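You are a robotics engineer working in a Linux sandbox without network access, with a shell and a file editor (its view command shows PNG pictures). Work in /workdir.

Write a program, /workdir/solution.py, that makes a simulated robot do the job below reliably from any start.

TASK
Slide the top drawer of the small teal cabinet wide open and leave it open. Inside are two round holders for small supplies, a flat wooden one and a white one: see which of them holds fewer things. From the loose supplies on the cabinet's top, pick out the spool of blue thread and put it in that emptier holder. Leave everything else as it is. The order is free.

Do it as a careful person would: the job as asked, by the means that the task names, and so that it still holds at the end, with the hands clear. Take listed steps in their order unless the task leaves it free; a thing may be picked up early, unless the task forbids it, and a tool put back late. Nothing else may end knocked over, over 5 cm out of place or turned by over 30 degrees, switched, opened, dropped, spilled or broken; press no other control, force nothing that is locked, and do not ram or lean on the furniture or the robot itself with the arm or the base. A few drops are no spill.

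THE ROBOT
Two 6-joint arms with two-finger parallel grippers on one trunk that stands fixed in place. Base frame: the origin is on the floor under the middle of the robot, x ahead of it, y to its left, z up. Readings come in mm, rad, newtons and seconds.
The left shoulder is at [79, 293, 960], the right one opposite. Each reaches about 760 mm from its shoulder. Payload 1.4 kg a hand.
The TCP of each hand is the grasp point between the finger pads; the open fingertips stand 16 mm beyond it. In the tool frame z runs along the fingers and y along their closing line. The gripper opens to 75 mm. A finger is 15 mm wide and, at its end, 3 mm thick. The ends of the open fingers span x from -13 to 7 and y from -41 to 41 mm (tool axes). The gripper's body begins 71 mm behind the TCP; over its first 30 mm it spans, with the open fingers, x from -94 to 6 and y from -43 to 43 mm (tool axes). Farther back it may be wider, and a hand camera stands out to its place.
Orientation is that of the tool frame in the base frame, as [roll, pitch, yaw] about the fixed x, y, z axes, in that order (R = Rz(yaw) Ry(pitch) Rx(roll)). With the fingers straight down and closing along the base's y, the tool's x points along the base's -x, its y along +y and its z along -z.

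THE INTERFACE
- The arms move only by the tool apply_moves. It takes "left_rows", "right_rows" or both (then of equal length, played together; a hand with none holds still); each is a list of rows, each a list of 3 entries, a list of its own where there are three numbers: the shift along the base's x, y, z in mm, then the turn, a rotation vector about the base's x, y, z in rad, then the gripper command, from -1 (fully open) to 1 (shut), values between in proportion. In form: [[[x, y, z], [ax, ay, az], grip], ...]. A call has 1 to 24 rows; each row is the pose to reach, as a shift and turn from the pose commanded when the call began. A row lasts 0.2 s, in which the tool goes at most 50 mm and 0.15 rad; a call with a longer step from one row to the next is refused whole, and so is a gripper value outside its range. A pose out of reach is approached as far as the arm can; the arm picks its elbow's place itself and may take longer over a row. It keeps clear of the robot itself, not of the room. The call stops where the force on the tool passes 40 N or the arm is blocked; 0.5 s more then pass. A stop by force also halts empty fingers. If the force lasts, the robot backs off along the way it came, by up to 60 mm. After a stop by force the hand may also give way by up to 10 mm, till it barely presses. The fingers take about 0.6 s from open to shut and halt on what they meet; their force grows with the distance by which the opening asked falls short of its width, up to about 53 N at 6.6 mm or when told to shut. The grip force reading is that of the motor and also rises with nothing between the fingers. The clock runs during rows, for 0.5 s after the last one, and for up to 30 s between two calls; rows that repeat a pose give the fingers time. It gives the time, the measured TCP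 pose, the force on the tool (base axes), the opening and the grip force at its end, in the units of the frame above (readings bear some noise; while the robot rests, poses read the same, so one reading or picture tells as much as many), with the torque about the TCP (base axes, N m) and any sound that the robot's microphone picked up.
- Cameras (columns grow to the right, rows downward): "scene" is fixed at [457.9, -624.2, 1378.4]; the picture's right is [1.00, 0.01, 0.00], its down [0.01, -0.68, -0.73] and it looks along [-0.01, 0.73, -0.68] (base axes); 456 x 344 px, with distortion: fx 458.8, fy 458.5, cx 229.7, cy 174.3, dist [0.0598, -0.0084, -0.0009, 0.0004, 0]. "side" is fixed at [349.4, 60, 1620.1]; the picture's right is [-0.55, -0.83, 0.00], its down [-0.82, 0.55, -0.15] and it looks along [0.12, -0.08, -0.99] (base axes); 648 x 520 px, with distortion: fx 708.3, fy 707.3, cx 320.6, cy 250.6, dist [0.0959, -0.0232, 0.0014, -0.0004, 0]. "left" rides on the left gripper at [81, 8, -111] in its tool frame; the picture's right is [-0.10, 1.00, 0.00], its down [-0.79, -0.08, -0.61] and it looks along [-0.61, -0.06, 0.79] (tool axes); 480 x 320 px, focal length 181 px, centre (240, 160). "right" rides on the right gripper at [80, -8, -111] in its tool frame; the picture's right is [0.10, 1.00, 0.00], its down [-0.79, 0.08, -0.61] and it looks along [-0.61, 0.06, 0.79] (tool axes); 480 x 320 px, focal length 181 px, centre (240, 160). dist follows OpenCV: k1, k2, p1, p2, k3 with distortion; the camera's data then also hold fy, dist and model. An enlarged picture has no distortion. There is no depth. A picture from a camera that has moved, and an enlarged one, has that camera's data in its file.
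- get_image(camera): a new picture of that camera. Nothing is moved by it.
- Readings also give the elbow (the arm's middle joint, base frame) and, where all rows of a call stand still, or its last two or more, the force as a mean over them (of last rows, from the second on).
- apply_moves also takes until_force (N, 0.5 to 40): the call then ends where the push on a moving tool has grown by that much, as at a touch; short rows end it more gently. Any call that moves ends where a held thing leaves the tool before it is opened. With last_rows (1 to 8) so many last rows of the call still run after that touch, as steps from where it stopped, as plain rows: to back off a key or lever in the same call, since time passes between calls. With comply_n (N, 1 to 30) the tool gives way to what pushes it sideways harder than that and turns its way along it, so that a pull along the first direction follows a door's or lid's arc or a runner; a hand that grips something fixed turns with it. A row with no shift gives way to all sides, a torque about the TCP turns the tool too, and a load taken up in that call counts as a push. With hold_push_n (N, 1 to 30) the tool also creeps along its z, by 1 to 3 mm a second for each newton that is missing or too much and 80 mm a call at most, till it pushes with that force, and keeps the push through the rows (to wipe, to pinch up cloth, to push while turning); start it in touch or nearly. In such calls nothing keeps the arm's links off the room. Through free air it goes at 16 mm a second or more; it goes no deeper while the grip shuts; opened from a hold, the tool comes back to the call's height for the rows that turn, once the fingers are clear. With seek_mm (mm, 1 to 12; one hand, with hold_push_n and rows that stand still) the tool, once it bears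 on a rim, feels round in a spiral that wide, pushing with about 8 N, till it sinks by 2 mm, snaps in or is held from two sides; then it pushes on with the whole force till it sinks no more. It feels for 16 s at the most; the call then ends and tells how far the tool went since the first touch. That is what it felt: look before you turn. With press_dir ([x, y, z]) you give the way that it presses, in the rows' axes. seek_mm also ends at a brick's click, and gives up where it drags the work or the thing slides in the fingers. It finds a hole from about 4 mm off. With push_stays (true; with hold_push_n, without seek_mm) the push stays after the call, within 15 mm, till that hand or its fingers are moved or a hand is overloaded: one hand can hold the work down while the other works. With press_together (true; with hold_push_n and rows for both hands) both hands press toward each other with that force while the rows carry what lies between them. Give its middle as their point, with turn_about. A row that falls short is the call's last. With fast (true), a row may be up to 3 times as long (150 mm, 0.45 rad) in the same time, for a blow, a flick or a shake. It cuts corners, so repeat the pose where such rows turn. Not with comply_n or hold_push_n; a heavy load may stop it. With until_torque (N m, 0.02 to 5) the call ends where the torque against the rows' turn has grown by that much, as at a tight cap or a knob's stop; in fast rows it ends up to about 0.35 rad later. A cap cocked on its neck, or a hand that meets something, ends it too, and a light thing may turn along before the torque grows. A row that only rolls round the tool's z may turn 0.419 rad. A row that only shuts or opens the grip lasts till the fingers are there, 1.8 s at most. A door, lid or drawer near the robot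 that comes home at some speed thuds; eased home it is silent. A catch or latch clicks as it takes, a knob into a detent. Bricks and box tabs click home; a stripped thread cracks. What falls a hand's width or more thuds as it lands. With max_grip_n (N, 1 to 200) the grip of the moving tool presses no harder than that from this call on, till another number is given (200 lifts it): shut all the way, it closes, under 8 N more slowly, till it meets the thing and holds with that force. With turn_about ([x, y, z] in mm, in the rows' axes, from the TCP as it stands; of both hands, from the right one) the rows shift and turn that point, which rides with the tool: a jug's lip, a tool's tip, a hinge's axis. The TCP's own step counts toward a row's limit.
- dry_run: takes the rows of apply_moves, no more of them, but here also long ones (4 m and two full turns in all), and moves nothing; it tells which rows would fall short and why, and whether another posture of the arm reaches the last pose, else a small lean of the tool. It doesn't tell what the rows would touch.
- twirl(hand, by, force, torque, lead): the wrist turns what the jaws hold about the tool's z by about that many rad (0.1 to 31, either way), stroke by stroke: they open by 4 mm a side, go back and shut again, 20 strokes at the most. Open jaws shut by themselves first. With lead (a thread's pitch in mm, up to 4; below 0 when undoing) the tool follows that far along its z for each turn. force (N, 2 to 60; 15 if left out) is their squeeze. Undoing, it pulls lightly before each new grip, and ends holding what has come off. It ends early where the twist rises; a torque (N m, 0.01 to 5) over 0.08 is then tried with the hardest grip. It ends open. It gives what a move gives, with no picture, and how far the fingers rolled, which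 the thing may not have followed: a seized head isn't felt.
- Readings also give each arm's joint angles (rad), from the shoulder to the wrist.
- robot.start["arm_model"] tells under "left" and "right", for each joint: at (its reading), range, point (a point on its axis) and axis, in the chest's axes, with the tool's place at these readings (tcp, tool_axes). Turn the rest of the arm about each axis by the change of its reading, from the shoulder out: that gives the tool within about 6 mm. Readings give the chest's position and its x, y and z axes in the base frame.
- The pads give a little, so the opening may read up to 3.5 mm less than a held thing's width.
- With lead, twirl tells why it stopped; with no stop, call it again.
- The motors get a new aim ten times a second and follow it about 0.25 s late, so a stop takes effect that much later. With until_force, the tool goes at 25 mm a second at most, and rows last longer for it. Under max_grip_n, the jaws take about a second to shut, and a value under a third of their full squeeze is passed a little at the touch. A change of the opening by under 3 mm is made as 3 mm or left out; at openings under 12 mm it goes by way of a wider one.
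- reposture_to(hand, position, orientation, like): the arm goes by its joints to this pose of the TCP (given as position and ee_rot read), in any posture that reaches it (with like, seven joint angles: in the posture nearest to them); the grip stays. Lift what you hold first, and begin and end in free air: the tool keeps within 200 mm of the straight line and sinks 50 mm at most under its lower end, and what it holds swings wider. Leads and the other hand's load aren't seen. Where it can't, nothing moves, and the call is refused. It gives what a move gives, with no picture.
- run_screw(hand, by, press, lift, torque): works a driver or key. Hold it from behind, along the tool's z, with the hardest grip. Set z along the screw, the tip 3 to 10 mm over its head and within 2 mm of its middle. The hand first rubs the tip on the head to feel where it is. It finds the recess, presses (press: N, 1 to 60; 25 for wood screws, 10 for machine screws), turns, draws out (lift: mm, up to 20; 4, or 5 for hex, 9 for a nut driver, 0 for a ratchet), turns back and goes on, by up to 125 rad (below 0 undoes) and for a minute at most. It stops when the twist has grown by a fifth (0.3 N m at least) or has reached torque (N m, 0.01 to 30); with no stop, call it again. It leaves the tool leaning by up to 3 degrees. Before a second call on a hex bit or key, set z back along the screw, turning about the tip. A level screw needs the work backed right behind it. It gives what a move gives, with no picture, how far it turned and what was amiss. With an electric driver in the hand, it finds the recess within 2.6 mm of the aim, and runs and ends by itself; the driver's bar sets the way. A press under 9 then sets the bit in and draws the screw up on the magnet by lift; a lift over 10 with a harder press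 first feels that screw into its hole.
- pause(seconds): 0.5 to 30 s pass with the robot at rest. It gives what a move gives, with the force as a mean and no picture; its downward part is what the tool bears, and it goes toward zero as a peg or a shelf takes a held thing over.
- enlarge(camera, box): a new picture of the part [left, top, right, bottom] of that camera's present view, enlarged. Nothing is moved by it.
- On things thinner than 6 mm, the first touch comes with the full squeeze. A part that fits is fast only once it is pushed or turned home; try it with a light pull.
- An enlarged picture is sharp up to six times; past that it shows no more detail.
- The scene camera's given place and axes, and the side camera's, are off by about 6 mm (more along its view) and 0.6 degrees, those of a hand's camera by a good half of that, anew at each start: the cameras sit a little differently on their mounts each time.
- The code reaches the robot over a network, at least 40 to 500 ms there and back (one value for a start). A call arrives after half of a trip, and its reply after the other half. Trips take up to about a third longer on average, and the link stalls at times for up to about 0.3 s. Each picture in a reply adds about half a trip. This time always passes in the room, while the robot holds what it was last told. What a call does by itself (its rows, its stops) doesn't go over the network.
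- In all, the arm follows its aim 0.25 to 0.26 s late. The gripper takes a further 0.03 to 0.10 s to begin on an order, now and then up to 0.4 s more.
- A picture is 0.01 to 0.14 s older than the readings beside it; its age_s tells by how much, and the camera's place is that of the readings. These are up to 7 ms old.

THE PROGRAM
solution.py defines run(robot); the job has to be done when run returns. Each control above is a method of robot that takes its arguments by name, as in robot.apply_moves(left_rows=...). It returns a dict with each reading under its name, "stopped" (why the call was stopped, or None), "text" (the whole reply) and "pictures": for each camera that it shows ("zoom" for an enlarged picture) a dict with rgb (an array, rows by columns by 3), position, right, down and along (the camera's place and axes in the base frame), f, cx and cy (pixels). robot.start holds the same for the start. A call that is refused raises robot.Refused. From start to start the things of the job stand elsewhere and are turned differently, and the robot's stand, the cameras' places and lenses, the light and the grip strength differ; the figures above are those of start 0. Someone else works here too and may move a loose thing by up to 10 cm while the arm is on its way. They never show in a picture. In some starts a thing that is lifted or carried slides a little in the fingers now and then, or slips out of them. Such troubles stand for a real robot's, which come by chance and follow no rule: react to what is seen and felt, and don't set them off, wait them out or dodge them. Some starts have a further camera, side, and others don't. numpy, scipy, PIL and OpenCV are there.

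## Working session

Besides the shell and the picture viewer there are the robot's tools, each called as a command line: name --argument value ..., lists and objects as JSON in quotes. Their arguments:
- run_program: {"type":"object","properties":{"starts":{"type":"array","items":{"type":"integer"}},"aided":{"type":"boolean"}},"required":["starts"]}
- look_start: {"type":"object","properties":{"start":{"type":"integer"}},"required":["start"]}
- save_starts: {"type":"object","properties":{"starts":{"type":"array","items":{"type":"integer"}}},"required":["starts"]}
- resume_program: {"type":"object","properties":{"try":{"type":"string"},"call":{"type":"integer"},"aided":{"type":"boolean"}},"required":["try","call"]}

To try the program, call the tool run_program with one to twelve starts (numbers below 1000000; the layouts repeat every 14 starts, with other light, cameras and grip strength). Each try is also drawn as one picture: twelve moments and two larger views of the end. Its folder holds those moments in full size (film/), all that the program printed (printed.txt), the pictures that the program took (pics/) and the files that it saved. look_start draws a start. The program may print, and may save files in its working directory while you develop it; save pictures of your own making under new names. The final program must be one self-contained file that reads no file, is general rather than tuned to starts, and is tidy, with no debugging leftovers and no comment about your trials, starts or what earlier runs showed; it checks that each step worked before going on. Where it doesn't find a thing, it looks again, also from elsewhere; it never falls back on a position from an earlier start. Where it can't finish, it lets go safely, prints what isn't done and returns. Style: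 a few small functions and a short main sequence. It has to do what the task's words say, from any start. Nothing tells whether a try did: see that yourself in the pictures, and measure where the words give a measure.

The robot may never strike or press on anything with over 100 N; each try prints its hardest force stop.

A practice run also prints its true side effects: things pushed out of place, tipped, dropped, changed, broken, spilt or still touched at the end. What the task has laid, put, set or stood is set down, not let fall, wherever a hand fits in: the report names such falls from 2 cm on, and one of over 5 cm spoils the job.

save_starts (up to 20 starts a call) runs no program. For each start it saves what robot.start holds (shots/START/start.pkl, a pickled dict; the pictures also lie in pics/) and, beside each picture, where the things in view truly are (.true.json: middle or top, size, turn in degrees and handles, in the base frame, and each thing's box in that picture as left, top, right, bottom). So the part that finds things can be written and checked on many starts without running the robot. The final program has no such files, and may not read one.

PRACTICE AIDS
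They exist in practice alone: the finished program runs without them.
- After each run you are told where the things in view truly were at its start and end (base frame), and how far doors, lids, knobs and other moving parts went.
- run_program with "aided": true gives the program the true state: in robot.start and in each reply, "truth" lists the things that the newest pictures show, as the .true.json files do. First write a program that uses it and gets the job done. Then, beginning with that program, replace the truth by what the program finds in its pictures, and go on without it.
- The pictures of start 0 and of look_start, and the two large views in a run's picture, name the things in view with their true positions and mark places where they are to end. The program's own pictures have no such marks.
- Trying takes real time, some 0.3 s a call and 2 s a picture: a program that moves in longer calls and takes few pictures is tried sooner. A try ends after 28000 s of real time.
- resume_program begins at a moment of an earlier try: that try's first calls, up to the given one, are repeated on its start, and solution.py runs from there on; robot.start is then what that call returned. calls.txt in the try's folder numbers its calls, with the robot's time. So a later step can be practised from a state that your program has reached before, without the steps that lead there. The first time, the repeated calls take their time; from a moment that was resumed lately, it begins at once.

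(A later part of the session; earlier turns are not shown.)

View /workdir/viz/scene.png

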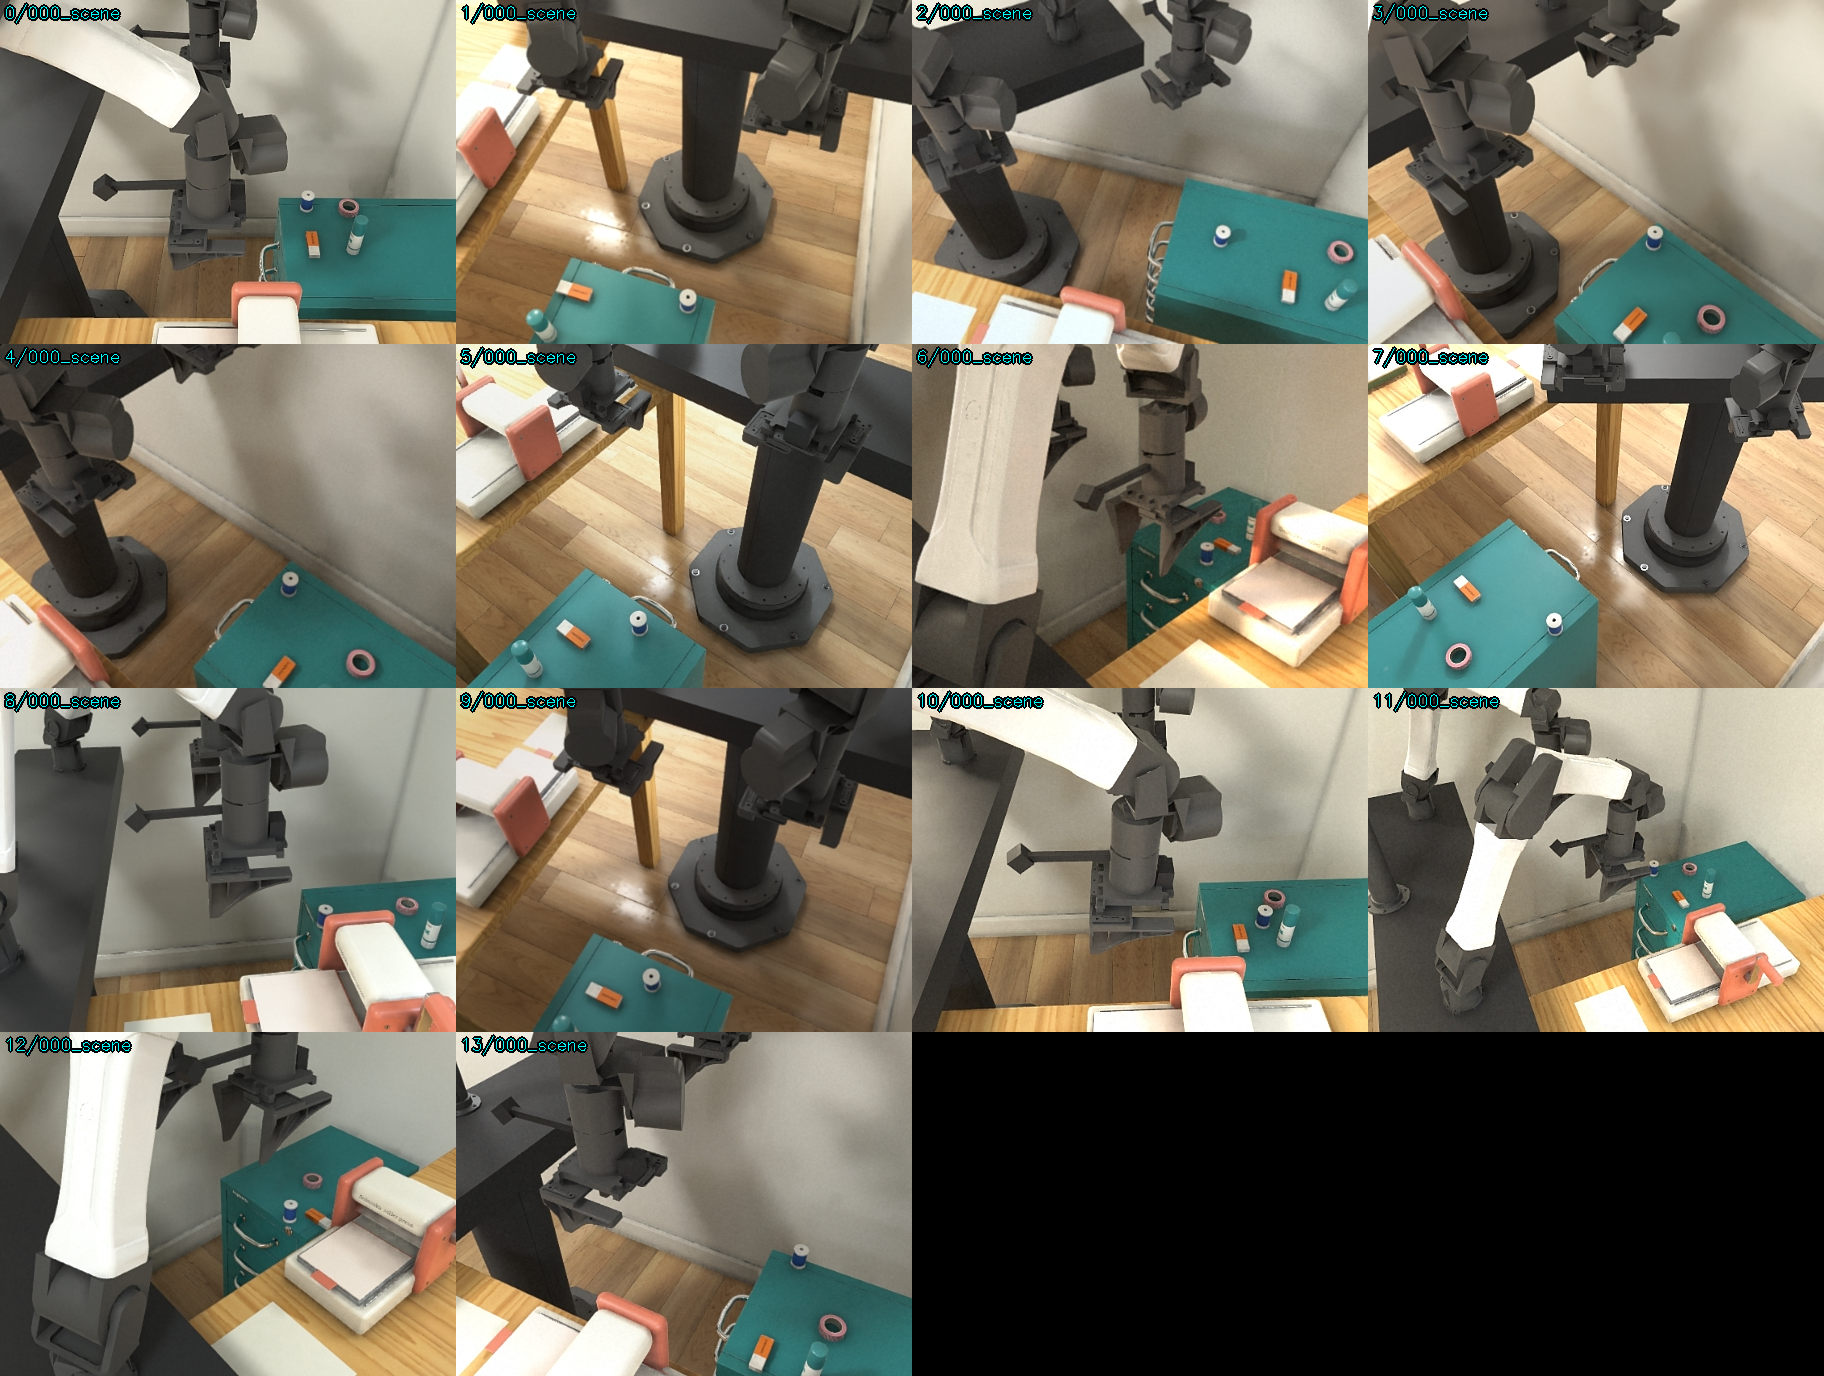

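View /workdir/viz/side.png

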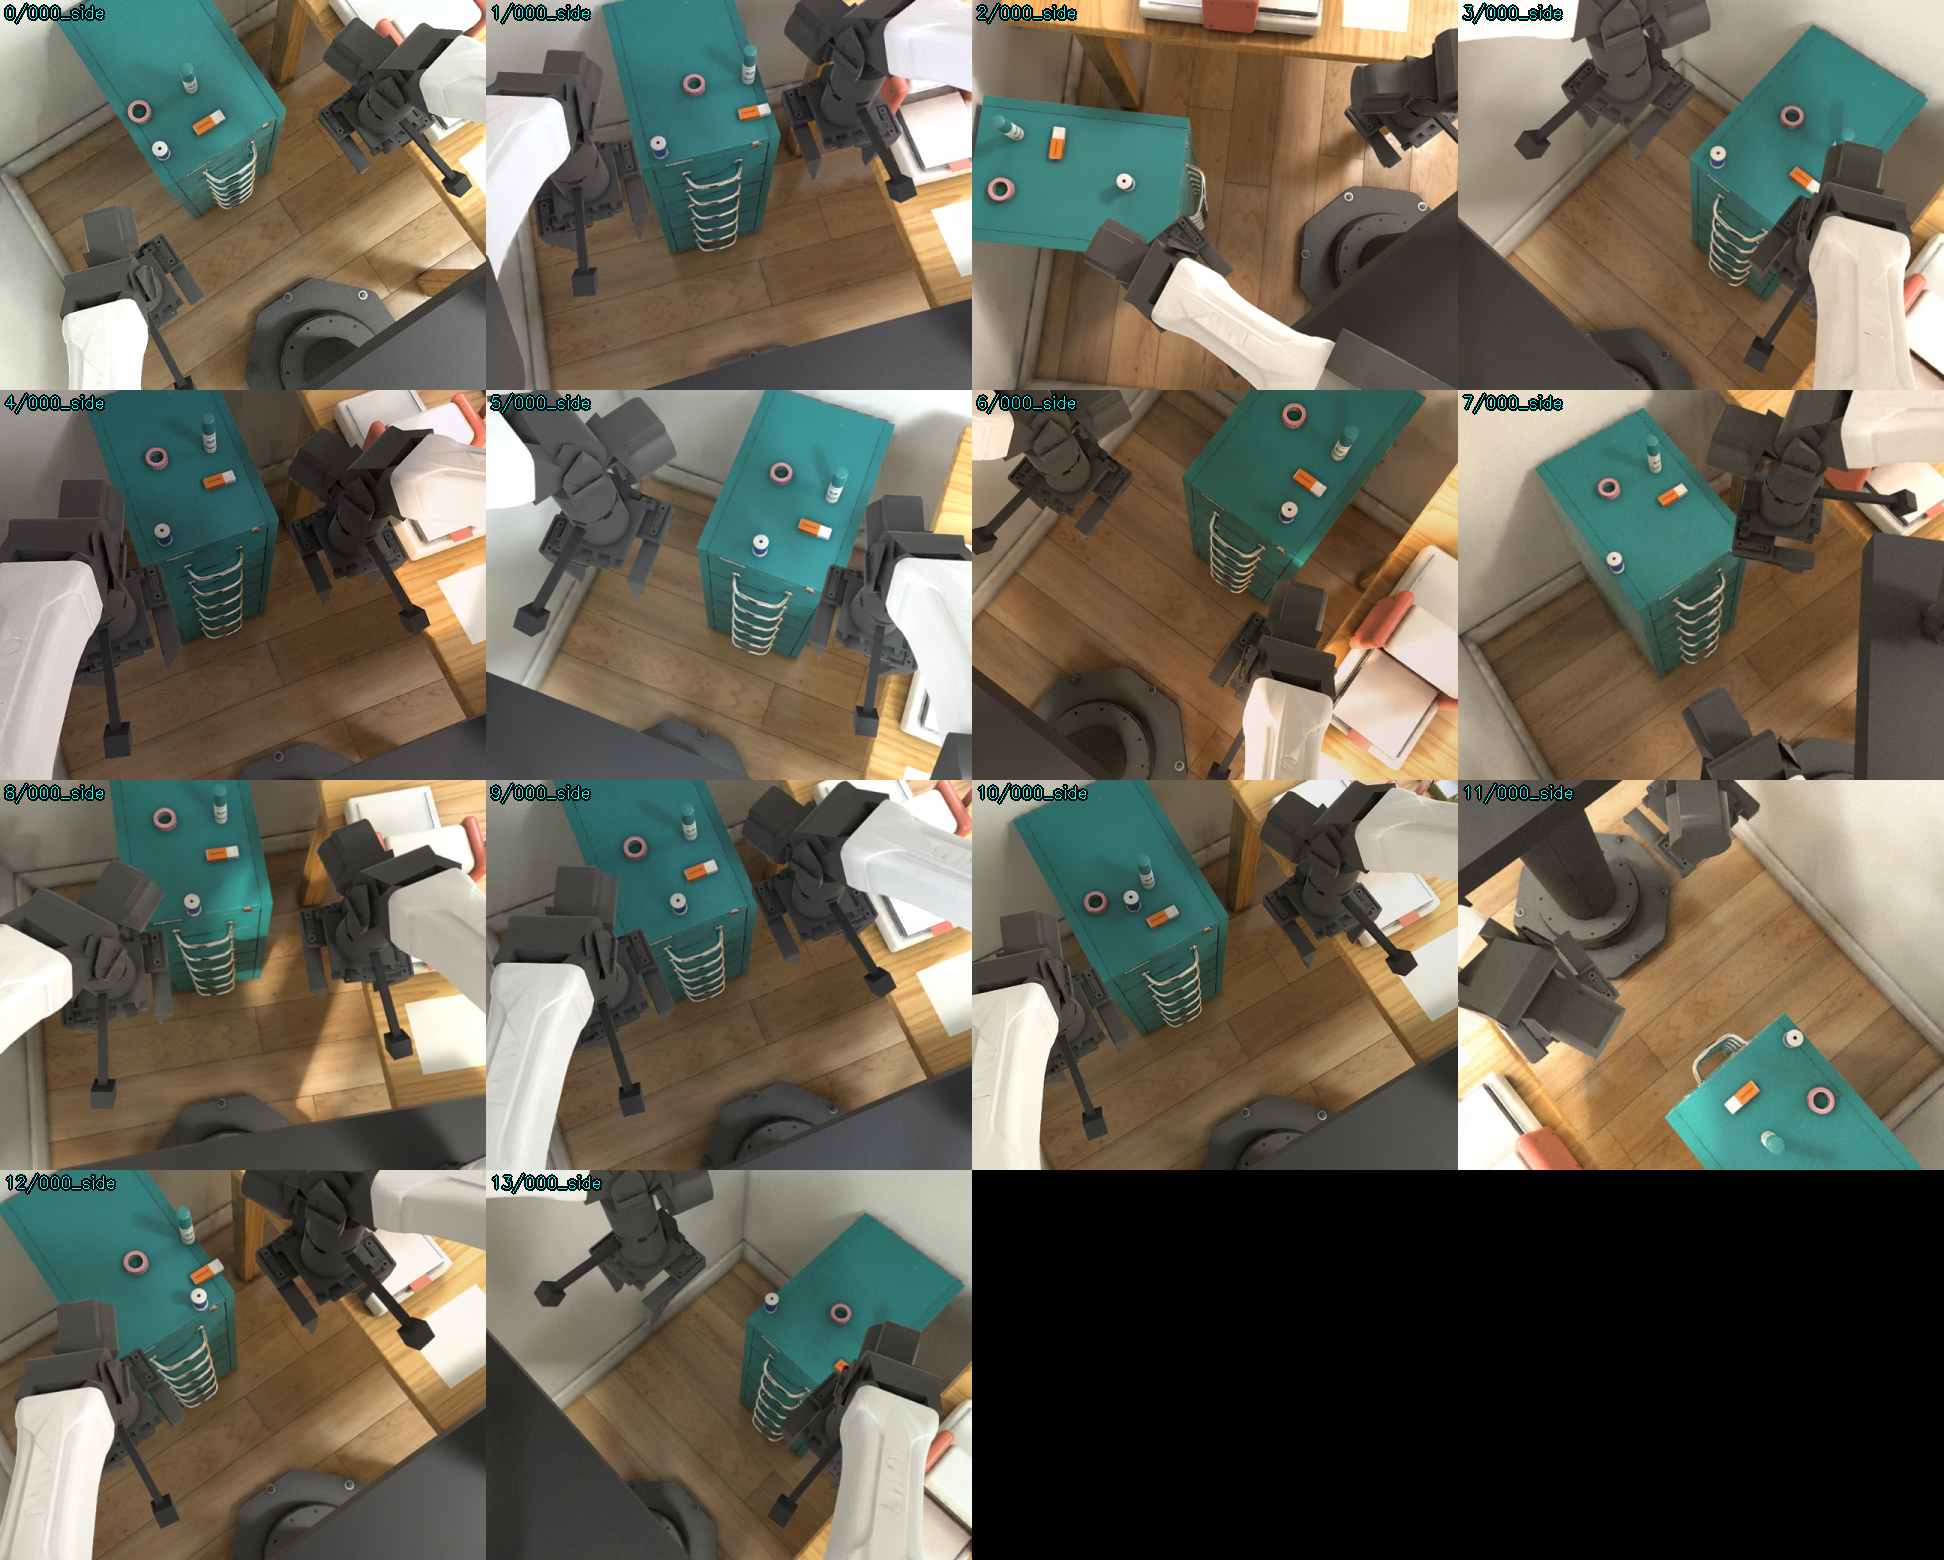

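View /workdir/viz/left.png

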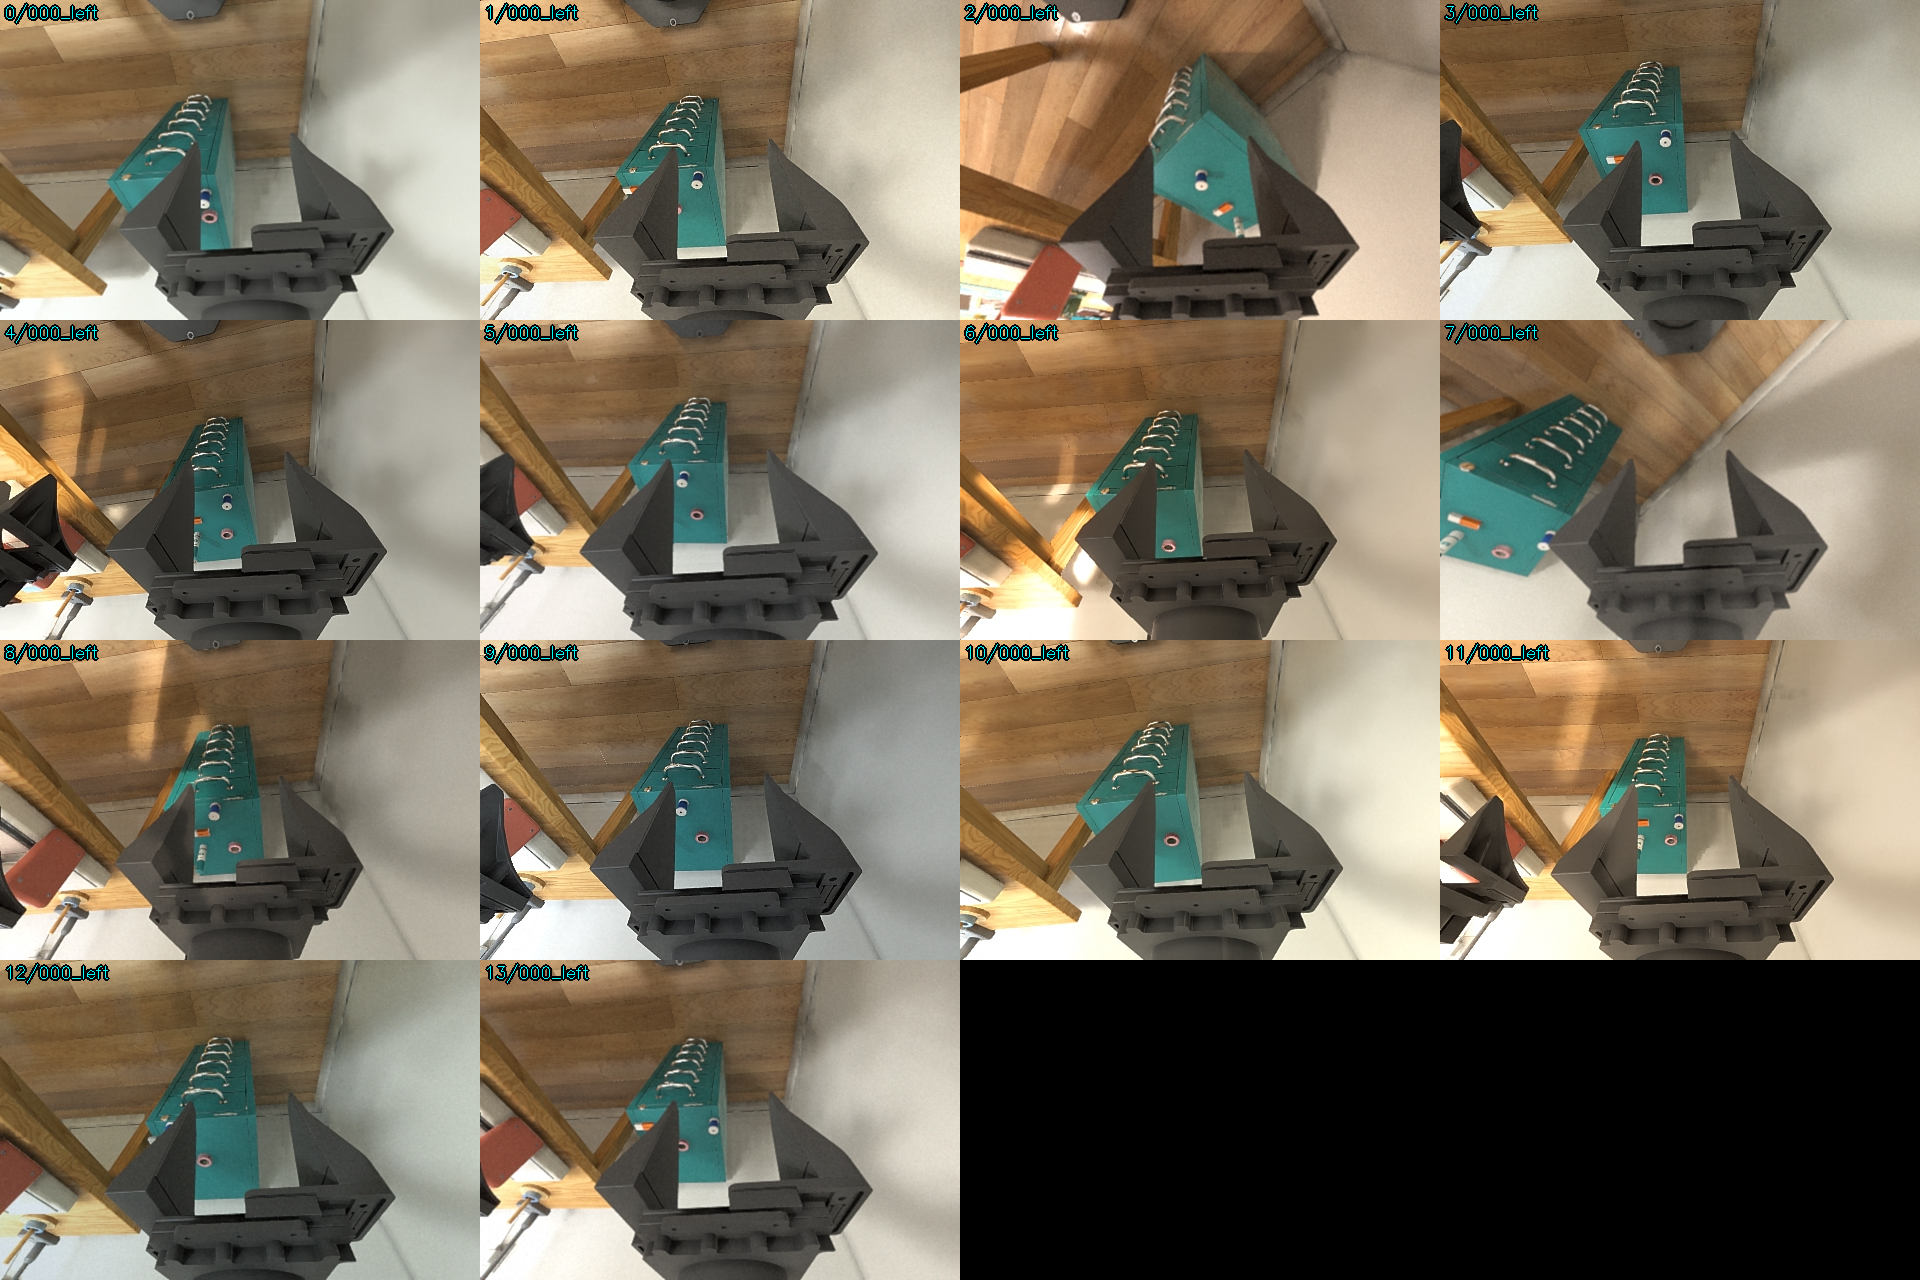

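save_starts --starts '[14,15,16,17,18,19,20,21,22,23,24,25,26,27,1000,1001,1002,1003,1004,1005]'

```text
shots/14: start.pkl, pics/000_scene.true.json, pics/000_right.true.json, pics/000_left.true.json, pics/000_side.true.json
shots/15: start.pkl, pics/000_scene.true.json, pics/000_right.true.json, pics/000_left.true.json, pics/000_side.true.json
shots/16: start.pkl, pics/000_scene.true.json, pics/000_right.true.json, pics/000_left.true.json, pics/000_side.true.json
shots/17: start.pkl, pics/000_scene.true.json, pics/000_right.true.json, pics/000_left.true.json, pics/000_side.true.json
shots/18: start.pkl, pics/000_scene.true.json, pics/000_right.true.json, pics/000_left.true.json, pics/000_side.true.json
shots/19: start.pkl, pics/000_scene.true.json, pics/000_right.true.json, pics/000_left.true.json, pics/000_side.true.json
shots/20: start.pkl, pics/000_scene.true.json, pics/000_right.true.json, pics/000_left.true.json, pics/000_side.true.json
shots/21: start.pkl, pics/000_scene.true.json, pics/000_right.true.json, pics/000_left.true.json, pics/000_side.true.json
shots/22: start.pkl, pics/000_scene.true.json, pics/000_right.true.json, pics/000_left.true.json, pics/000_side.true.json
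shots/23: start.pkl, pics/000_scene.true.json, pics/000_right.true.json, pics/000_left.true.json, pics/000_side.true.json
shots/24: start.pkl, pics/000_scene.true.json, pics/000_right.true.json, pics/000_left.true.json, pics/000_side.true.json
shots/25: start.pkl, pics/000_scene.true.json, pics/000_right.true.json, pics/000_left.true.json, pics/000_side.true.json
shots/26: start.pkl, pics/000_scene.true.json, pics/000_right.true.json, pics/000_left.true.json, pics/000_side.true.json
shots/27: start.pkl, pics/000_scene.true.json, pics/000_right.true.json, pics/000_left.true.json, pics/000_side.true.json
shots/1000: start.pkl, pics/000_scene.true.json, pics/000_right.true.json, pics/000_left.true.json, pics/000_side.true.json
shots/1001: start.pkl, pics/000_scene.true.json, pics/000_right.true.json, pics/000_left.true.json, pics/000_side.true.json
shots/1002: start.pkl, pics/000_scene.true.json, pics/000_right.true.json, pics/000_left.true.json, pics/000_side.true.json
shots/1003: start.pkl, pics/000_scene.true.json, pics/000_right.true.json, pics/000_left.true.json, pics/000_side.true.json
shots/1004: start.pkl, pics/000_scene.true.json, pics/000_right.true.json, pics/000_left.true.json, pics/000_side.true.json
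shots/1005: start.pkl, pics/000_scene.true.json, pics/000_right.true.json, pics/000_left.true.json, pics/000_side.true.json
```

```bash
cd /workdir; python3 -c "
import pickle,json,glob,os
for s in sorted(map(int,os.listdir('shots')),key=lambda s:(s%14,s)):
    d=pickle.load(open(f'shots/{s}/start.pkl','rb'))
    seen={}
    for f in glob.glob(f'shots/{s}/pics/*.true.json'):
        for t in json.load(open(f))['things']: seen[t['name']]=t
    p=d['pictures']
    print(s%14,s,list(p),d['left_position'],p['scene']['position'],p['scene']['rgb'].shape,p['scene']['f'],p['left']['f'],seen.get('thread spool',{}).get('centre'),seen.get('top stationery cabinet drawer',{}).get('handles'))
"
```

```text
0 0 ['scene', 'right', 'left', 'side'] [353.4, 177.9, 846.7] [ 457.9 -624.2 1378.4] (344, 456, 3) 458.8 180.9 [619.0, 67.0, 641.0] [[520.0, -40.0, 552.0]]
0 14 ['scene', 'right', 'left', 'side'] [423.8, 167.6, 846.8] [  37.7 -662.4 1171.2] (344, 456, 3) 458.8 180.9 [619.0, 67.0, 641.0] [[520.0, -40.0, 552.0]]
1 1 ['scene', 'right', 'left', 'side'] [345.5, 191.0, 894.1] [ 856.   174.7 1415.8] (344, 456, 3) 458.8 180.9 [584.0, 105.0, 641.0] [[520.0, 10.0, 552.0]]
1 15 ['scene', 'right', 'left', 'side'] [341.4, 202.4, 926.7] [ 792.2  340.2 1417.9] (344, 456, 3) 458.8 180.9 [584.0, 105.0, 641.0] [[520.0, 10.0, 552.0]]
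2 2 ['scene', 'right', 'left', 'side'] [294.4, 415.9, 847.8] [ 824.5   62.6 1466.8] (344, 456, 3) 458.8 180.9 [530.0, 407.0, 641.0] [[431.0, 304.0, 552.0]]
2 16 ['scene', 'right', 'left', 'side'] [291.8, 435.0, 866.2] [ 356.9 -504.7 1178.8] (344, 456, 3) 458.8 180.9 [530.0, 407.0, 641.0] [[431.0, 304.0, 552.0]]
3 3 ['scene', 'right', 'left', 'side'] [366.9, 149.0, 935.2] [ 793.3 -312.9 1343.9] (344, 456, 3) 458.8 180.9 [538.0, 102.0, 641.0] [[470.0, 10.0, 552.0]]
3 17 ['scene', 'right', 'left', 'side'] [364.4, 154.7, 870.6] [ 485.5 -536.1 1355.3] (344, 456, 3) 458.8 180.9 [538.0, 102.0, 641.0] [[470.0, 10.0, 552.0]]
4 4 ['scene', 'right', 'left', 'side'] [353.0, 179.7, 927.2] [ 859.2 -315.5 1371.7] (344, 456, 3) 458.8 180.9 [647.0, 91.0, 641.0] [[570.0, 10.0, 552.0]]
4 18 ['scene', 'right', 'left', 'side'] [369.0, 143.3, 888.4] [ 896.7 -189.  1400.2] (344, 456, 3) 458.8 180.9 [647.0, 91.0, 641.0] [[570.0, 10.0, 552.0]]
5 5 ['scene', 'right', 'left', 'side'] [312.3, 118.1, 942.8] [ 782.5  243.6 1376. ] (344, 456, 3) 458.8 180.9 [548.0, -16.0, 641.0] [[470.0, -40.0, 552.0]]
5 19 ['scene', 'right', 'left', 'side'] [366.2, 147.9, 850.6] [ 202.4 -680.  1247. ] (344, 456, 3) 458.8 180.9 [548.0, -16.0, 641.0] [[470.0, -40.0, 552.0]]
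6 6 ['scene', 'right', 'left', 'side'] [401.8, 178.8, 847.0] [  -7.6 -557.  1190.2] (344, 456, 3) 458.8 180.9 [665.0, -52.0, 641.0] [[570.0, 10.0, 552.0]]
6 20 ['scene', 'right', 'left', 'side'] [409.6, 162.1, 871.3] [ 810.5 -313.2 1413.4] (344, 456, 3) 458.8 180.9 [665.0, -52.0, 641.0] [[570.0, 10.0, 552.0]]
6 1000 ['scene', 'right', 'left', 'side'] [357.7, 169.0, 878.3] [  67.4 -607.7 1178.4] (344, 456, 3) 458.8 180.9 [665.0, -52.0, 641.0] [[570.0, 10.0, 552.0]]
7 7 ['scene', 'right', 'left', 'side'] [270.6, -45.3, 845.1] [ 923.7 -340.5 1452.6] (344, 456, 3) 458.8 180.9 [597.0, -409.0, 641.0] [[410.0, -396.0, 552.0]]
7 21 ['scene', 'right', 'left', 'side'] [270.3, -47.8, 822.1] [ 103.6 -968.2 1369.7] (344, 456, 3) 458.8 180.9 [597.0, -409.0, 641.0] [[410.0, -396.0, 552.0]]
7 1001 ['scene', 'right', 'left', 'side'] [274.2, -2.5, 884.1] [ 135.6 -867.5 1391.7] (344, 456, 3) 458.8 180.9 [597.0, -409.0, 641.0] [[410.0, -396.0, 552.0]]
8 8 ['scene', 'right', 'left', 'side'] [327.1, 70.1, 893.1] [ 279.4 -726.2 1249.9] (344, 456, 3) 458.8 180.9 [572.0, -28.0, 641.0] [[520.0, -40.0, 552.0]]
8 22 ['scene', 'right', 'left', 'side'] [372.1, 132.6, 840.5] [ 828.2 -255.2 1407.9] (344, 456, 3) 458.8 180.9 [572.0, -28.0, 641.0] [[520.0, -40.0, 552.0]]
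8 1002 ['scene', 'right', 'left', 'side'] [328.0, 66.6, 872.3] [ 804.1  372.4 1282.2] (344, 456, 3) 458.8 180.9 [572.0, -28.0, 641.0] [[520.0, -40.0, 552.0]]
9 9 ['scene', 'right', 'left', 'side'] [369.2, 140.3, 913.0] [ 823.1  176.5 1423.4] (344, 456, 3) 458.8 180.9 [602.0, 15.0, 641.0] [[520.0, 10.0, 552.0]]
9 23 ['scene', 'right', 'left', 'side'] [407.0, 208.3, 855.1] [ 816.  -552.5 1165.3] (344, 456, 3) 458.8 180.9 [602.0, 15.0, 641.0] [[520.0, 10.0, 552.0]]
9 1003 ['scene', 'right', 'left', 'side'] [358.9, 164.5, 934.3] [ 664.5 -421.3 1399.9] (344, 456, 3) 458.8 180.9 [602.0, 15.0, 641.0] [[520.0, 10.0, 552.0]]
10 10 ['scene', 'right', 'left', 'side'] [386.5, 193.3, 866.1] [ 412.9 -588.3 1324.1] (344, 456, 3) 458.8 180.9 [671.0, 23.0, 641.0] [[520.0, 10.0, 552.0]]
10 24 ['scene', 'right', 'left', 'side'] [360.8, 162.0, 882.2] [ 804.1 -418.7 1327.4] (344, 456, 3) 458.8 180.9 [671.0, 23.0, 641.0] [[520.0, 10.0, 552.0]]
10 1004 ['scene', 'right', 'left', 'side'] [365.1, 152.7, 947.5] [ 228.2 -836.  1566.9] (344, 456, 3) 458.8 180.9 [671.0, 23.0, 641.0] [[520.0, 10.0, 552.0]]
11 11 ['scene', 'right', 'left', 'side'] [320.7, 93.6, 943.2] [ 101.9 -825.7 1585.9] (344, 456, 3) 458.8 180.9 [652.0, 75.0, 641.0] [[570.0, -40.0, 552.0]]
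11 25 ['scene', 'right', 'left', 'side'] [357.8, 167.3, 934.2] [ 335.7 -603.3 1354.7] (344, 456, 3) 458.8 180.9 [652.0, 75.0, 641.0] [[570.0, -40.0, 552.0]]
11 1005 ['scene', 'right', 'left', 'side'] [362.4, 157.1, 877.2] [ 267.3 -719.1 1208.6] (344, 456, 3) 458.8 180.9 [652.0, 75.0, 641.0] [[570.0, -40.0, 552.0]]
12 12 ['scene', 'right', 'left', 'side'] [372.7, 132.1, 860.5] [   5.9 -559.7 1252. ] (344, 456, 3) 458.8 180.9 [577.0, -64.0, 641.0] [[520.0, 10.0, 552.0]]
12 26 ['scene', 'right', 'left', 'side'] [374.3, 126.5, 880.2] [ 481.  -509.7 1401.4] (344, 456, 3) 458.8 180.9 [577.0, -64.0, 641.0] [[520.0, 10.0, 552.0]]
13 13 ['scene', 'right', 'left', 'side'] [346.6, 188.3, 938.0] [ 694.7 -509.  1308.5] (344, 456, 3) 458.8 180.9 [617.0, 133.0, 641.0] [[520.0, 10.0, 552.0]]
13 27 ['scene', 'right', 'left', 'side'] [363.8, 152.2, 855.8] [ 109.8 -560.3 1285.7] (344, 456, 3) 458.8 180.9 [617.0, 133.0, 641.0] [[520.0, 10.0, 552.0]]
```

```bash
cd /workdir; cat > dev/kin.py <<'E'
import numpy as np,pickle
from scipy.spatial.transform import Rotation as Rot
from scipy.optimize import least_squares
def rv(v): return Rot.from_rotvec(v).as_matrix()
class Kin:
    def __init__(s,start,hand):
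        m=start['arm_model'][hand]; s.at=np.array(m['at']); s.rng=np.array(m['range'])
        s.c=np.array(start['chest position'])
        s.pt=np.array(m['point'])+s.c; s.ax=np.array(m['axis']); s.tcp=np.array(m['tcp'])+s.c; s.R=np.array(m['tool_axes']).T
        s.free=[0,1,3,4,5,6]
    def fk(s,q):
        R=np.eye(3);t=np.zeros(3);pts=[]
        for i in range(7):
            pts.append(R@s.pt[i]+t)
            if i==2: continue
            r=rv(s.ax[i]/np.linalg.norm(s.ax[i])*(q[i]-s.at[i]))
            t=t+R@(s.pt[i]-r@s.pt[i]);R=R@r
        return R@s.tcp+t,R@s.R,np.array(pts)
    def ik(s,p,R,q0=None):
        q0=s.at if q0 is None else q0
        def full(x):
            q=np.zeros(7);q[s.free]=x;return q
        def res(x):
            a,b,_=s.fk(full(x));return np.r_[a-p,300*Rot.from_matrix(b@R.T).as_rotvec()]
        lo,hi=s.rng[s.free].T
        r=least_squares(res,np.clip(q0[s.free],lo+1e-3,hi-1e-3),bounds=(lo,hi),max_nfev=40)
        q=full(r.x);return q,np.linalg.norm(r.fun),np.minimum(r.x-lo,hi-r.x)
def tool(az,tilt,roll):
    "fingers lean by tilt from straight down toward azimuth az; roll about tool z"
    R0=np.diag([-1.,1,-1])
    return rv([0,0,az])@rv([0,-tilt,0])@R0@rv([0,0,roll])
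E
cat > dev/t1.py <<'E'
from kin import *
st=pickle.load(open('../shots/0/start.pkl','rb'))
K={h:Kin(st,h) for h in('left','right')}
d=np.radians
np.set_printoptions(precision=2,suppress=True,linewidth=200)
for hand,h,yaw in [('left',(570,-40),0),('left',(470,10),0),('left',(470,-40),0),('right',(570,10),0),('right',(470,-40),0),('left',(431,304),45),('right',(410,-396),-45)]:
  for roll in (90,-90):
    for tilt in (15,30,45,60):
        out=[]
        for pull in (0,100,200,315):
            p=np.array([h[0]-pull*np.cos(d(yaw)),h[1]-pull*np.sin(d(yaw)),552])
            q,e,m=K[hand].ik(p,tool(d(yaw),d(tilt),d(roll)))
            out.append('%5.0f m%.2f(j%d)'%(e,m.min(),m.argmin()))
        print(hand,h,roll,tilt,out)
E
cd dev; python3 t1.py
```

```text
left (570, -40) 90 15 ['   64 m0.17(j1)', '    9 m0.15(j1)', '    0 m0.53(j1)', '    0 m0.66(j1)']
left (570, -40) 90 30 ['   37 m0.12(j1)', '    0 m0.35(j1)', '    0 m0.55(j1)', '    0 m0.63(j1)']
left (570, -40) 90 45 ['   19 m0.04(j1)', '    0 m0.36(j1)', '    0 m0.50(j1)', '    0 m0.55(j1)']
left (570, -40) 90 60 ['   15 m0.00(j1)', '    0 m0.26(j1)', '    0 m0.38(j1)', '    0 m0.43(j1)']
left (570, -40) -90 15 ['   29 m0.00(j5)', '   41 m0.00(j5)', '   72 m0.00(j5)', '  117 m0.00(j5)']
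left (570, -40) -90 30 ['   13 m0.00(j5)', '   40 m0.00(j5)', '   74 m0.00(j5)', '  122 m0.00(j5)']
left (570, -40) -90 45 ['    0 m0.00(j5)', '   28 m0.00(j5)', '   64 m0.00(j5)', '  116 m0.00(j5)']
left (570, -40) -90 60 ['    0 m0.10(j5)', '    4 m0.00(j5)', '   39 m0.00(j5)', '   91 m0.00(j5)']
left (470, 10) 90 15 ['    0 m0.42(j1)', '    0 m0.64(j1)', '    0 m0.73(j1)', '    0 m0.76(j1)']
left (470, 10) 90 30 ['    0 m0.50(j1)', '    0 m0.63(j1)', '    0 m0.69(j1)', '    0 m0.70(j1)']
left (470, 10) 90 45 ['    0 m0.47(j1)', '    0 m0.56(j1)', '    0 m0.60(j1)', '    0 m0.60(j1)']
left (470, 10) 90 60 ['    0 m0.34(j1)', '    0 m0.42(j1)', '    0 m0.47(j1)', '    0 m0.45(j1)']
left (470, 10) -90 15 ['   20 m0.00(j5)', '   50 m0.00(j5)', '   88 m0.00(j5)', '  141 m0.00(j5)']
left (470, 10) -90 30 ['   20 m0.00(j5)', '   53 m0.00(j5)', '   94 m0.00(j5)', '  152 m0.00(j5)']
left (470, 10) -90 45 ['   10 m0.00(j5)', '   45 m0.00(j5)', '   91 m0.00(j5)', '  155 m0.00(j5)']
left (470, 10) -90 60 ['    0 m0.06(j5)', '   25 m0.00(j5)', '   71 m0.00(j5)', '  142 m0.00(j3)']
left (470, -40) 90 15 ['    9 m0.15(j1)', '    0 m0.53(j1)', '    0 m0.65(j1)', '    0 m0.70(j1)']
left (470, -40) 90 30 ['    0 m0.35(j1)', '    0 m0.55(j1)', '    0 m0.63(j1)', '    0 m0.64(j1)']
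left (470, -40) 90 45 ['    0 m0.36(j1)', '    0 m0.50(j1)', '    0 m0.55(j1)', '    0 m0.54(j1)']
left (470, -40) 90 60 ['    0 m0.26(j1)', '    0 m0.38(j1)', '    0 m0.43(j1)', '    0 m0.37(j1)']
left (470, -40) -90 15 ['   41 m0.00(j5)', '   72 m0.00(j5)', '  111 m0.00(j5)', '  164 m0.00(j5)']
left (470, -40) -90 30 ['   40 m0.00(j5)', '   74 m0.00(j5)', '  115 m0.00(j5)', '  173 m0.00(j5)']
left (470, -40) -90 45 ['   28 m0.00(j5)', '   64 m0.00(j5)', '  108 m0.00(j5)', '  170 m0.00(j5)']
left (470, -40) -90 60 ['    4 m0.00(j5)', '   39 m0.00(j5)', '   83 m0.00(j5)', '  143 m0.00(j5)']
right (570, 10) 90 15 ['   12 m0.00(j5)', '   28 m0.00(j5)', '   59 m0.00(j5)', '  104 m0.00(j5)']
right (570, 10) 90 30 ['    2 m0.00(j5)', '   28 m0.00(j5)', '   62 m0.00(j5)', '  110 m0.00(j5)']
right (570, 10) 90 45 ['    0 m0.04(j5)', '   18 m0.00(j5)', '   53 m0.00(j5)', '  106 m0.00(j5)']
right (570, 10) 90 60 ['    0 m0.14(j5)', '    0 m0.02(j5)', '   31 m0.00(j5)', '   84 m0.00(j5)']
right (570, 10) -90 15 ['   49 m0.16(j1)', '    0 m0.32(j1)', '    0 m0.60(j1)', '    0 m0.71(j1)']
right (570, 10) -90 30 ['   21 m0.11(j1)', '    0 m0.45(j1)', '    0 m0.61(j1)', '    0 m0.67(j1)']
right (570, 10) -90 45 ['    2 m0.03(j1)', '    0 m0.43(j1)', '    0 m0.54(j1)', '    0 m0.59(j1)']
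right (570, 10) -90 60 ['    0 m0.02(j1)', '    0 m0.31(j1)', '    0 m0.41(j1)', '    0 m0.46(j1)']
right (470, -40) 90 15 ['    6 m0.00(j5)', '   36 m0.00(j5)', '   73 m0.00(j5)', '  125 m0.00(j5)']
right (470, -40) 90 30 ['    7 m0.00(j5)', '   39 m0.00(j5)', '   80 m0.00(j5)', '  137 m0.00(j5)']
right (470, -40) 90 45 ['    0 m0.01(j5)', '   33 m0.00(j5)', '   78 m0.00(j5)', '  144 m0.00(j3)']
right (470, -40) 90 60 ['    0 m0.10(j5)', '   15 m0.00(j5)', '   65 m0.00(j3)', '  143 m0.00(j3)']
right (470, -40) -90 15 ['    0 m0.51(j1)', '    0 m0.68(j1)', '    0 m0.76(j1)', '    0 m0.78(j1)']
right (470, -40) -90 30 ['    0 m0.56(j1)', '    0 m0.67(j1)', '    0 m0.71(j1)', '    0 m0.72(j1)']
right (470, -40) -90 45 ['    0 m0.50(j1)', '    0 m0.58(j1)', '    0 m0.61(j1)', '    0 m0.62(j1)']
right (470, -40) -90 60 ['    0 m0.37(j1)', '    0 m0.43(j1)', '    0 m0.48(j1)', '    0 m0.47(j1)']
left (431, 304) 90 15 ['    0 m0.73(j1)', '    0 m0.77(j1)', '    0 m0.79(j1)', '    0 m0.77(j1)']
left (431, 304) 90 30 ['    0 m0.69(j1)', '    0 m0.72(j1)', '    0 m0.72(j1)', '    0 m0.68(j1)']
left (431, 304) 90 45 ['    0 m0.60(j1)', '    0 m0.62(j1)', '    0 m0.61(j1)', '    0 m0.53(j1)']
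left (431, 304) 90 60 ['    0 m0.45(j1)', '    0 m0.49(j1)', '    0 m0.44(j1)', '    0 m0.27(j1)']
left (431, 304) -90 15 ['   51 m0.00(j5)', '   92 m0.00(j5)', '  139 m0.00(j5)', '  201 m0.00(j5)']
left (431, 304) -90 30 ['   56 m0.00(j5)', '  101 m0.00(j5)', '  153 m0.00(j5)', '  223 m0.00(j3)']
left (431, 304) -90 45 ['   52 m0.00(j5)', '  102 m0.00(j5)', '  164 m0.00(j3)', '  245 m0.00(j3)']
left (431, 304) -90 60 ['   34 m0.00(j5)', '   94 m0.00(j3)', '  164 m0.00(j3)', '  231 m0.00(j3)']
right (410, -396) 90 15 ['    0 m0.04(j5)', '   25 m0.00(j5)', '   67 m0.00(j5)', '  121 m0.00(j5)']
right (410, -396) 90 30 ['    0 m0.02(j5)', '   34 m0.00(j5)', '   81 m0.00(j5)', '  153 m0.00(j3)']
right (410, -396) 90 45 ['    0 m0.04(j5)', '   39 m0.00(j5)', '  107 m0.00(j3)', '  190 m0.00(j3)']
right (410, -396) 90 60 ['   18 m0.00(j3)', '   63 m0.00(j3)', '  132 m0.00(j3)', '  218 m0.00(j3)']
right (410, -396) -90 15 ['    0 m0.76(j1)', '    0 m0.79(j1)', '    0 m0.78(j1)', '    0 m0.78(j1)']
right (410, -396) -90 30 ['    0 m0.70(j1)', '    0 m0.70(j1)', '    0 m0.70(j1)', '    0 m0.72(j1)']
right (410, -396) -90 45 ['    0 m0.57(j1)', '    0 m0.57(j1)', '    0 m0.60(j1)', '    0 m0.60(j1)']
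right (410, -396) -90 60 ['    0 m0.27(j3)', '    0 m0.41(j1)', '    0 m0.47(j1)', '    0 m0.41(j1)']
```

```bash
cd /workdir; cat > dev/base.py <<'E'
import pickle, numpy as np
from scipy.spatial.transform import Rotation as Rot
np.set_printoptions(precision=2, suppress=True, linewidth=200)
def rv(v): return Rot.from_rotvec(v).as_matrix()
def tool(az,tilt,roll=0):
    az,tilt,roll=np.radians([az,tilt,roll])
    return rv([0,0,az])@rv([0,-tilt,0])@np.diag([-1.,1,-1])@rv([0,0,roll])
class Bot:
    def __init__(s,robot):
        s.r=robot;s.last=robot.start;s.log=[('start',robot.start)];s.grip={'left':-1,'right':-1}
    def call(s,name,tag='',**k):
        r=getattr(s.r,name)(**k);s.log.append((tag or name,r))
        if 'left_position' in r: s.last=r
        return r
    def pose(s,h):
        return np.array(s.last[h+'_position']),Rot.from_euler('xyz',s.last[h+'_ee_rot']).as_matrix()
    def move(s,h,p=None,R=None,grip=None,step=30,hold=1,tag='',**k):
        p0,R0=s.pose(h)
        if grip is not None: s.grip[h]=grip
        d=np.zeros(3) if p is None else np.array(p,float)-p0
        w=np.zeros(3) if R is None else Rot.from_matrix(R@R0.T).as_rotvec()
        n=int(min(24-hold,max(1,np.ceil(np.linalg.norm(d)/step),np.ceil(np.linalg.norm(w)/0.12))))
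        rows=[[list(d*t),list(w*t),s.grip[h]] for t in list(np.arange(1,n+1)/n)+[1]*hold]
        r=s.call('apply_moves',tag,**{h+'_rows':rows},**k)
        p1,R1=s.pose(h)
        print(tag,'t',r['time'],h,'at',p1,'err',p1-(p0+d),np.degrees(Rot.from_matrix(R1@(rv(w)@R0).T).as_rotvec()),'F',r[h+'_ft_force'],'open',r[h+'_opening'],r[h+'_gripper_force'],r['stopped'],list(r.get('pictures',{})))
        return r
    def truth(s,name):
        for tag,r in s.log[::-1]:
            t=r.get('truth')
            if t:
                for x in (t['things'] if isinstance(t,dict) else t):
                    if name in x['name']: return x
    def save(s): pickle.dump(s.log,open('log.pkl','wb'))
E
cat > dev/e1.py <<'E'
def run(robot):
    b=Bot(robot)
    try:
        print(str(robot.start['truth'])[:300])
        dr=b.truth('cabinet drawer');H=np.array(dr['handles'][0]);ax=np.array(dr['axis']);ax/=np.linalg.norm(ax)
        yaw=np.degrees(np.arctan2(-ax[1],-ax[0]))
        h='left';roll=90
        r=b.move(h,H+ax*130+[0,60,200],tool(yaw,10,0),tag='look');print(r['text'])
        b.call('get_image',camera=h)
        r=b.call('enlarge',camera=h,box=[150,40,330,160]);print(r['text'],{k:(v.shape if k=='rgb' else v) for k,v in r['pictures']['zoom'].items()})
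        R=tool(yaw,35,roll)
        b.move(h,H-R[:,2]*90,R,tag='pre')
        b.move(h,H-R[:,2]*50,R,grip=-0.2,tag='pre2')
        b.call('get_image',camera=h)
        b.call('enlarge',camera=h,box=[150,60,330,220])
        b.move(h,H,R,step=10,until_force=15,tag='in')
        b.call('get_image',camera=h)
        b.call('enlarge',camera=h,box=[150,60,330,220])
        b.move(h,grip=1,hold=3,tag='shut')
        b.call('get_image',camera=h)
        for k in range(6):
            p,_=b.pose(h)
            r=b.move(h,p+ax*50,step=10,tag='pull');print(b.truth('cabinet drawer')['now'])
        print(r['text'])
        b.move(h,grip=-0.2,hold=3,tag='open')
        p,R=b.pose(h)
        b.move(h,p-R[:,2]*60,tag='back')
        b.move(h,p+[0,0,220]-ax*50,tag='up')
        b.move(h,H+ax*100+[0,0,200],tool(yaw,0,0),grip=-1,tag='over')
        b.call('get_image',camera=h)
        b.call('enlarge',camera=h,box=[120,0,360,160])
        b.move(h,H+ax*100+[0,0,200],tool(yaw,20,0),tag='over')
        b.call('get_image',camera=h)
        b.move(h,H+ax*100+[0,250,300],tool(yaw,0,0),tag='away')
        b.call('get_image',camera='side');r=b.call('get_image',camera='scene')
        print(r['truth'])
    finally: b.save()
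E
cat dev/base.py dev/e1.py > solution.py
```

```text
(no output)
```

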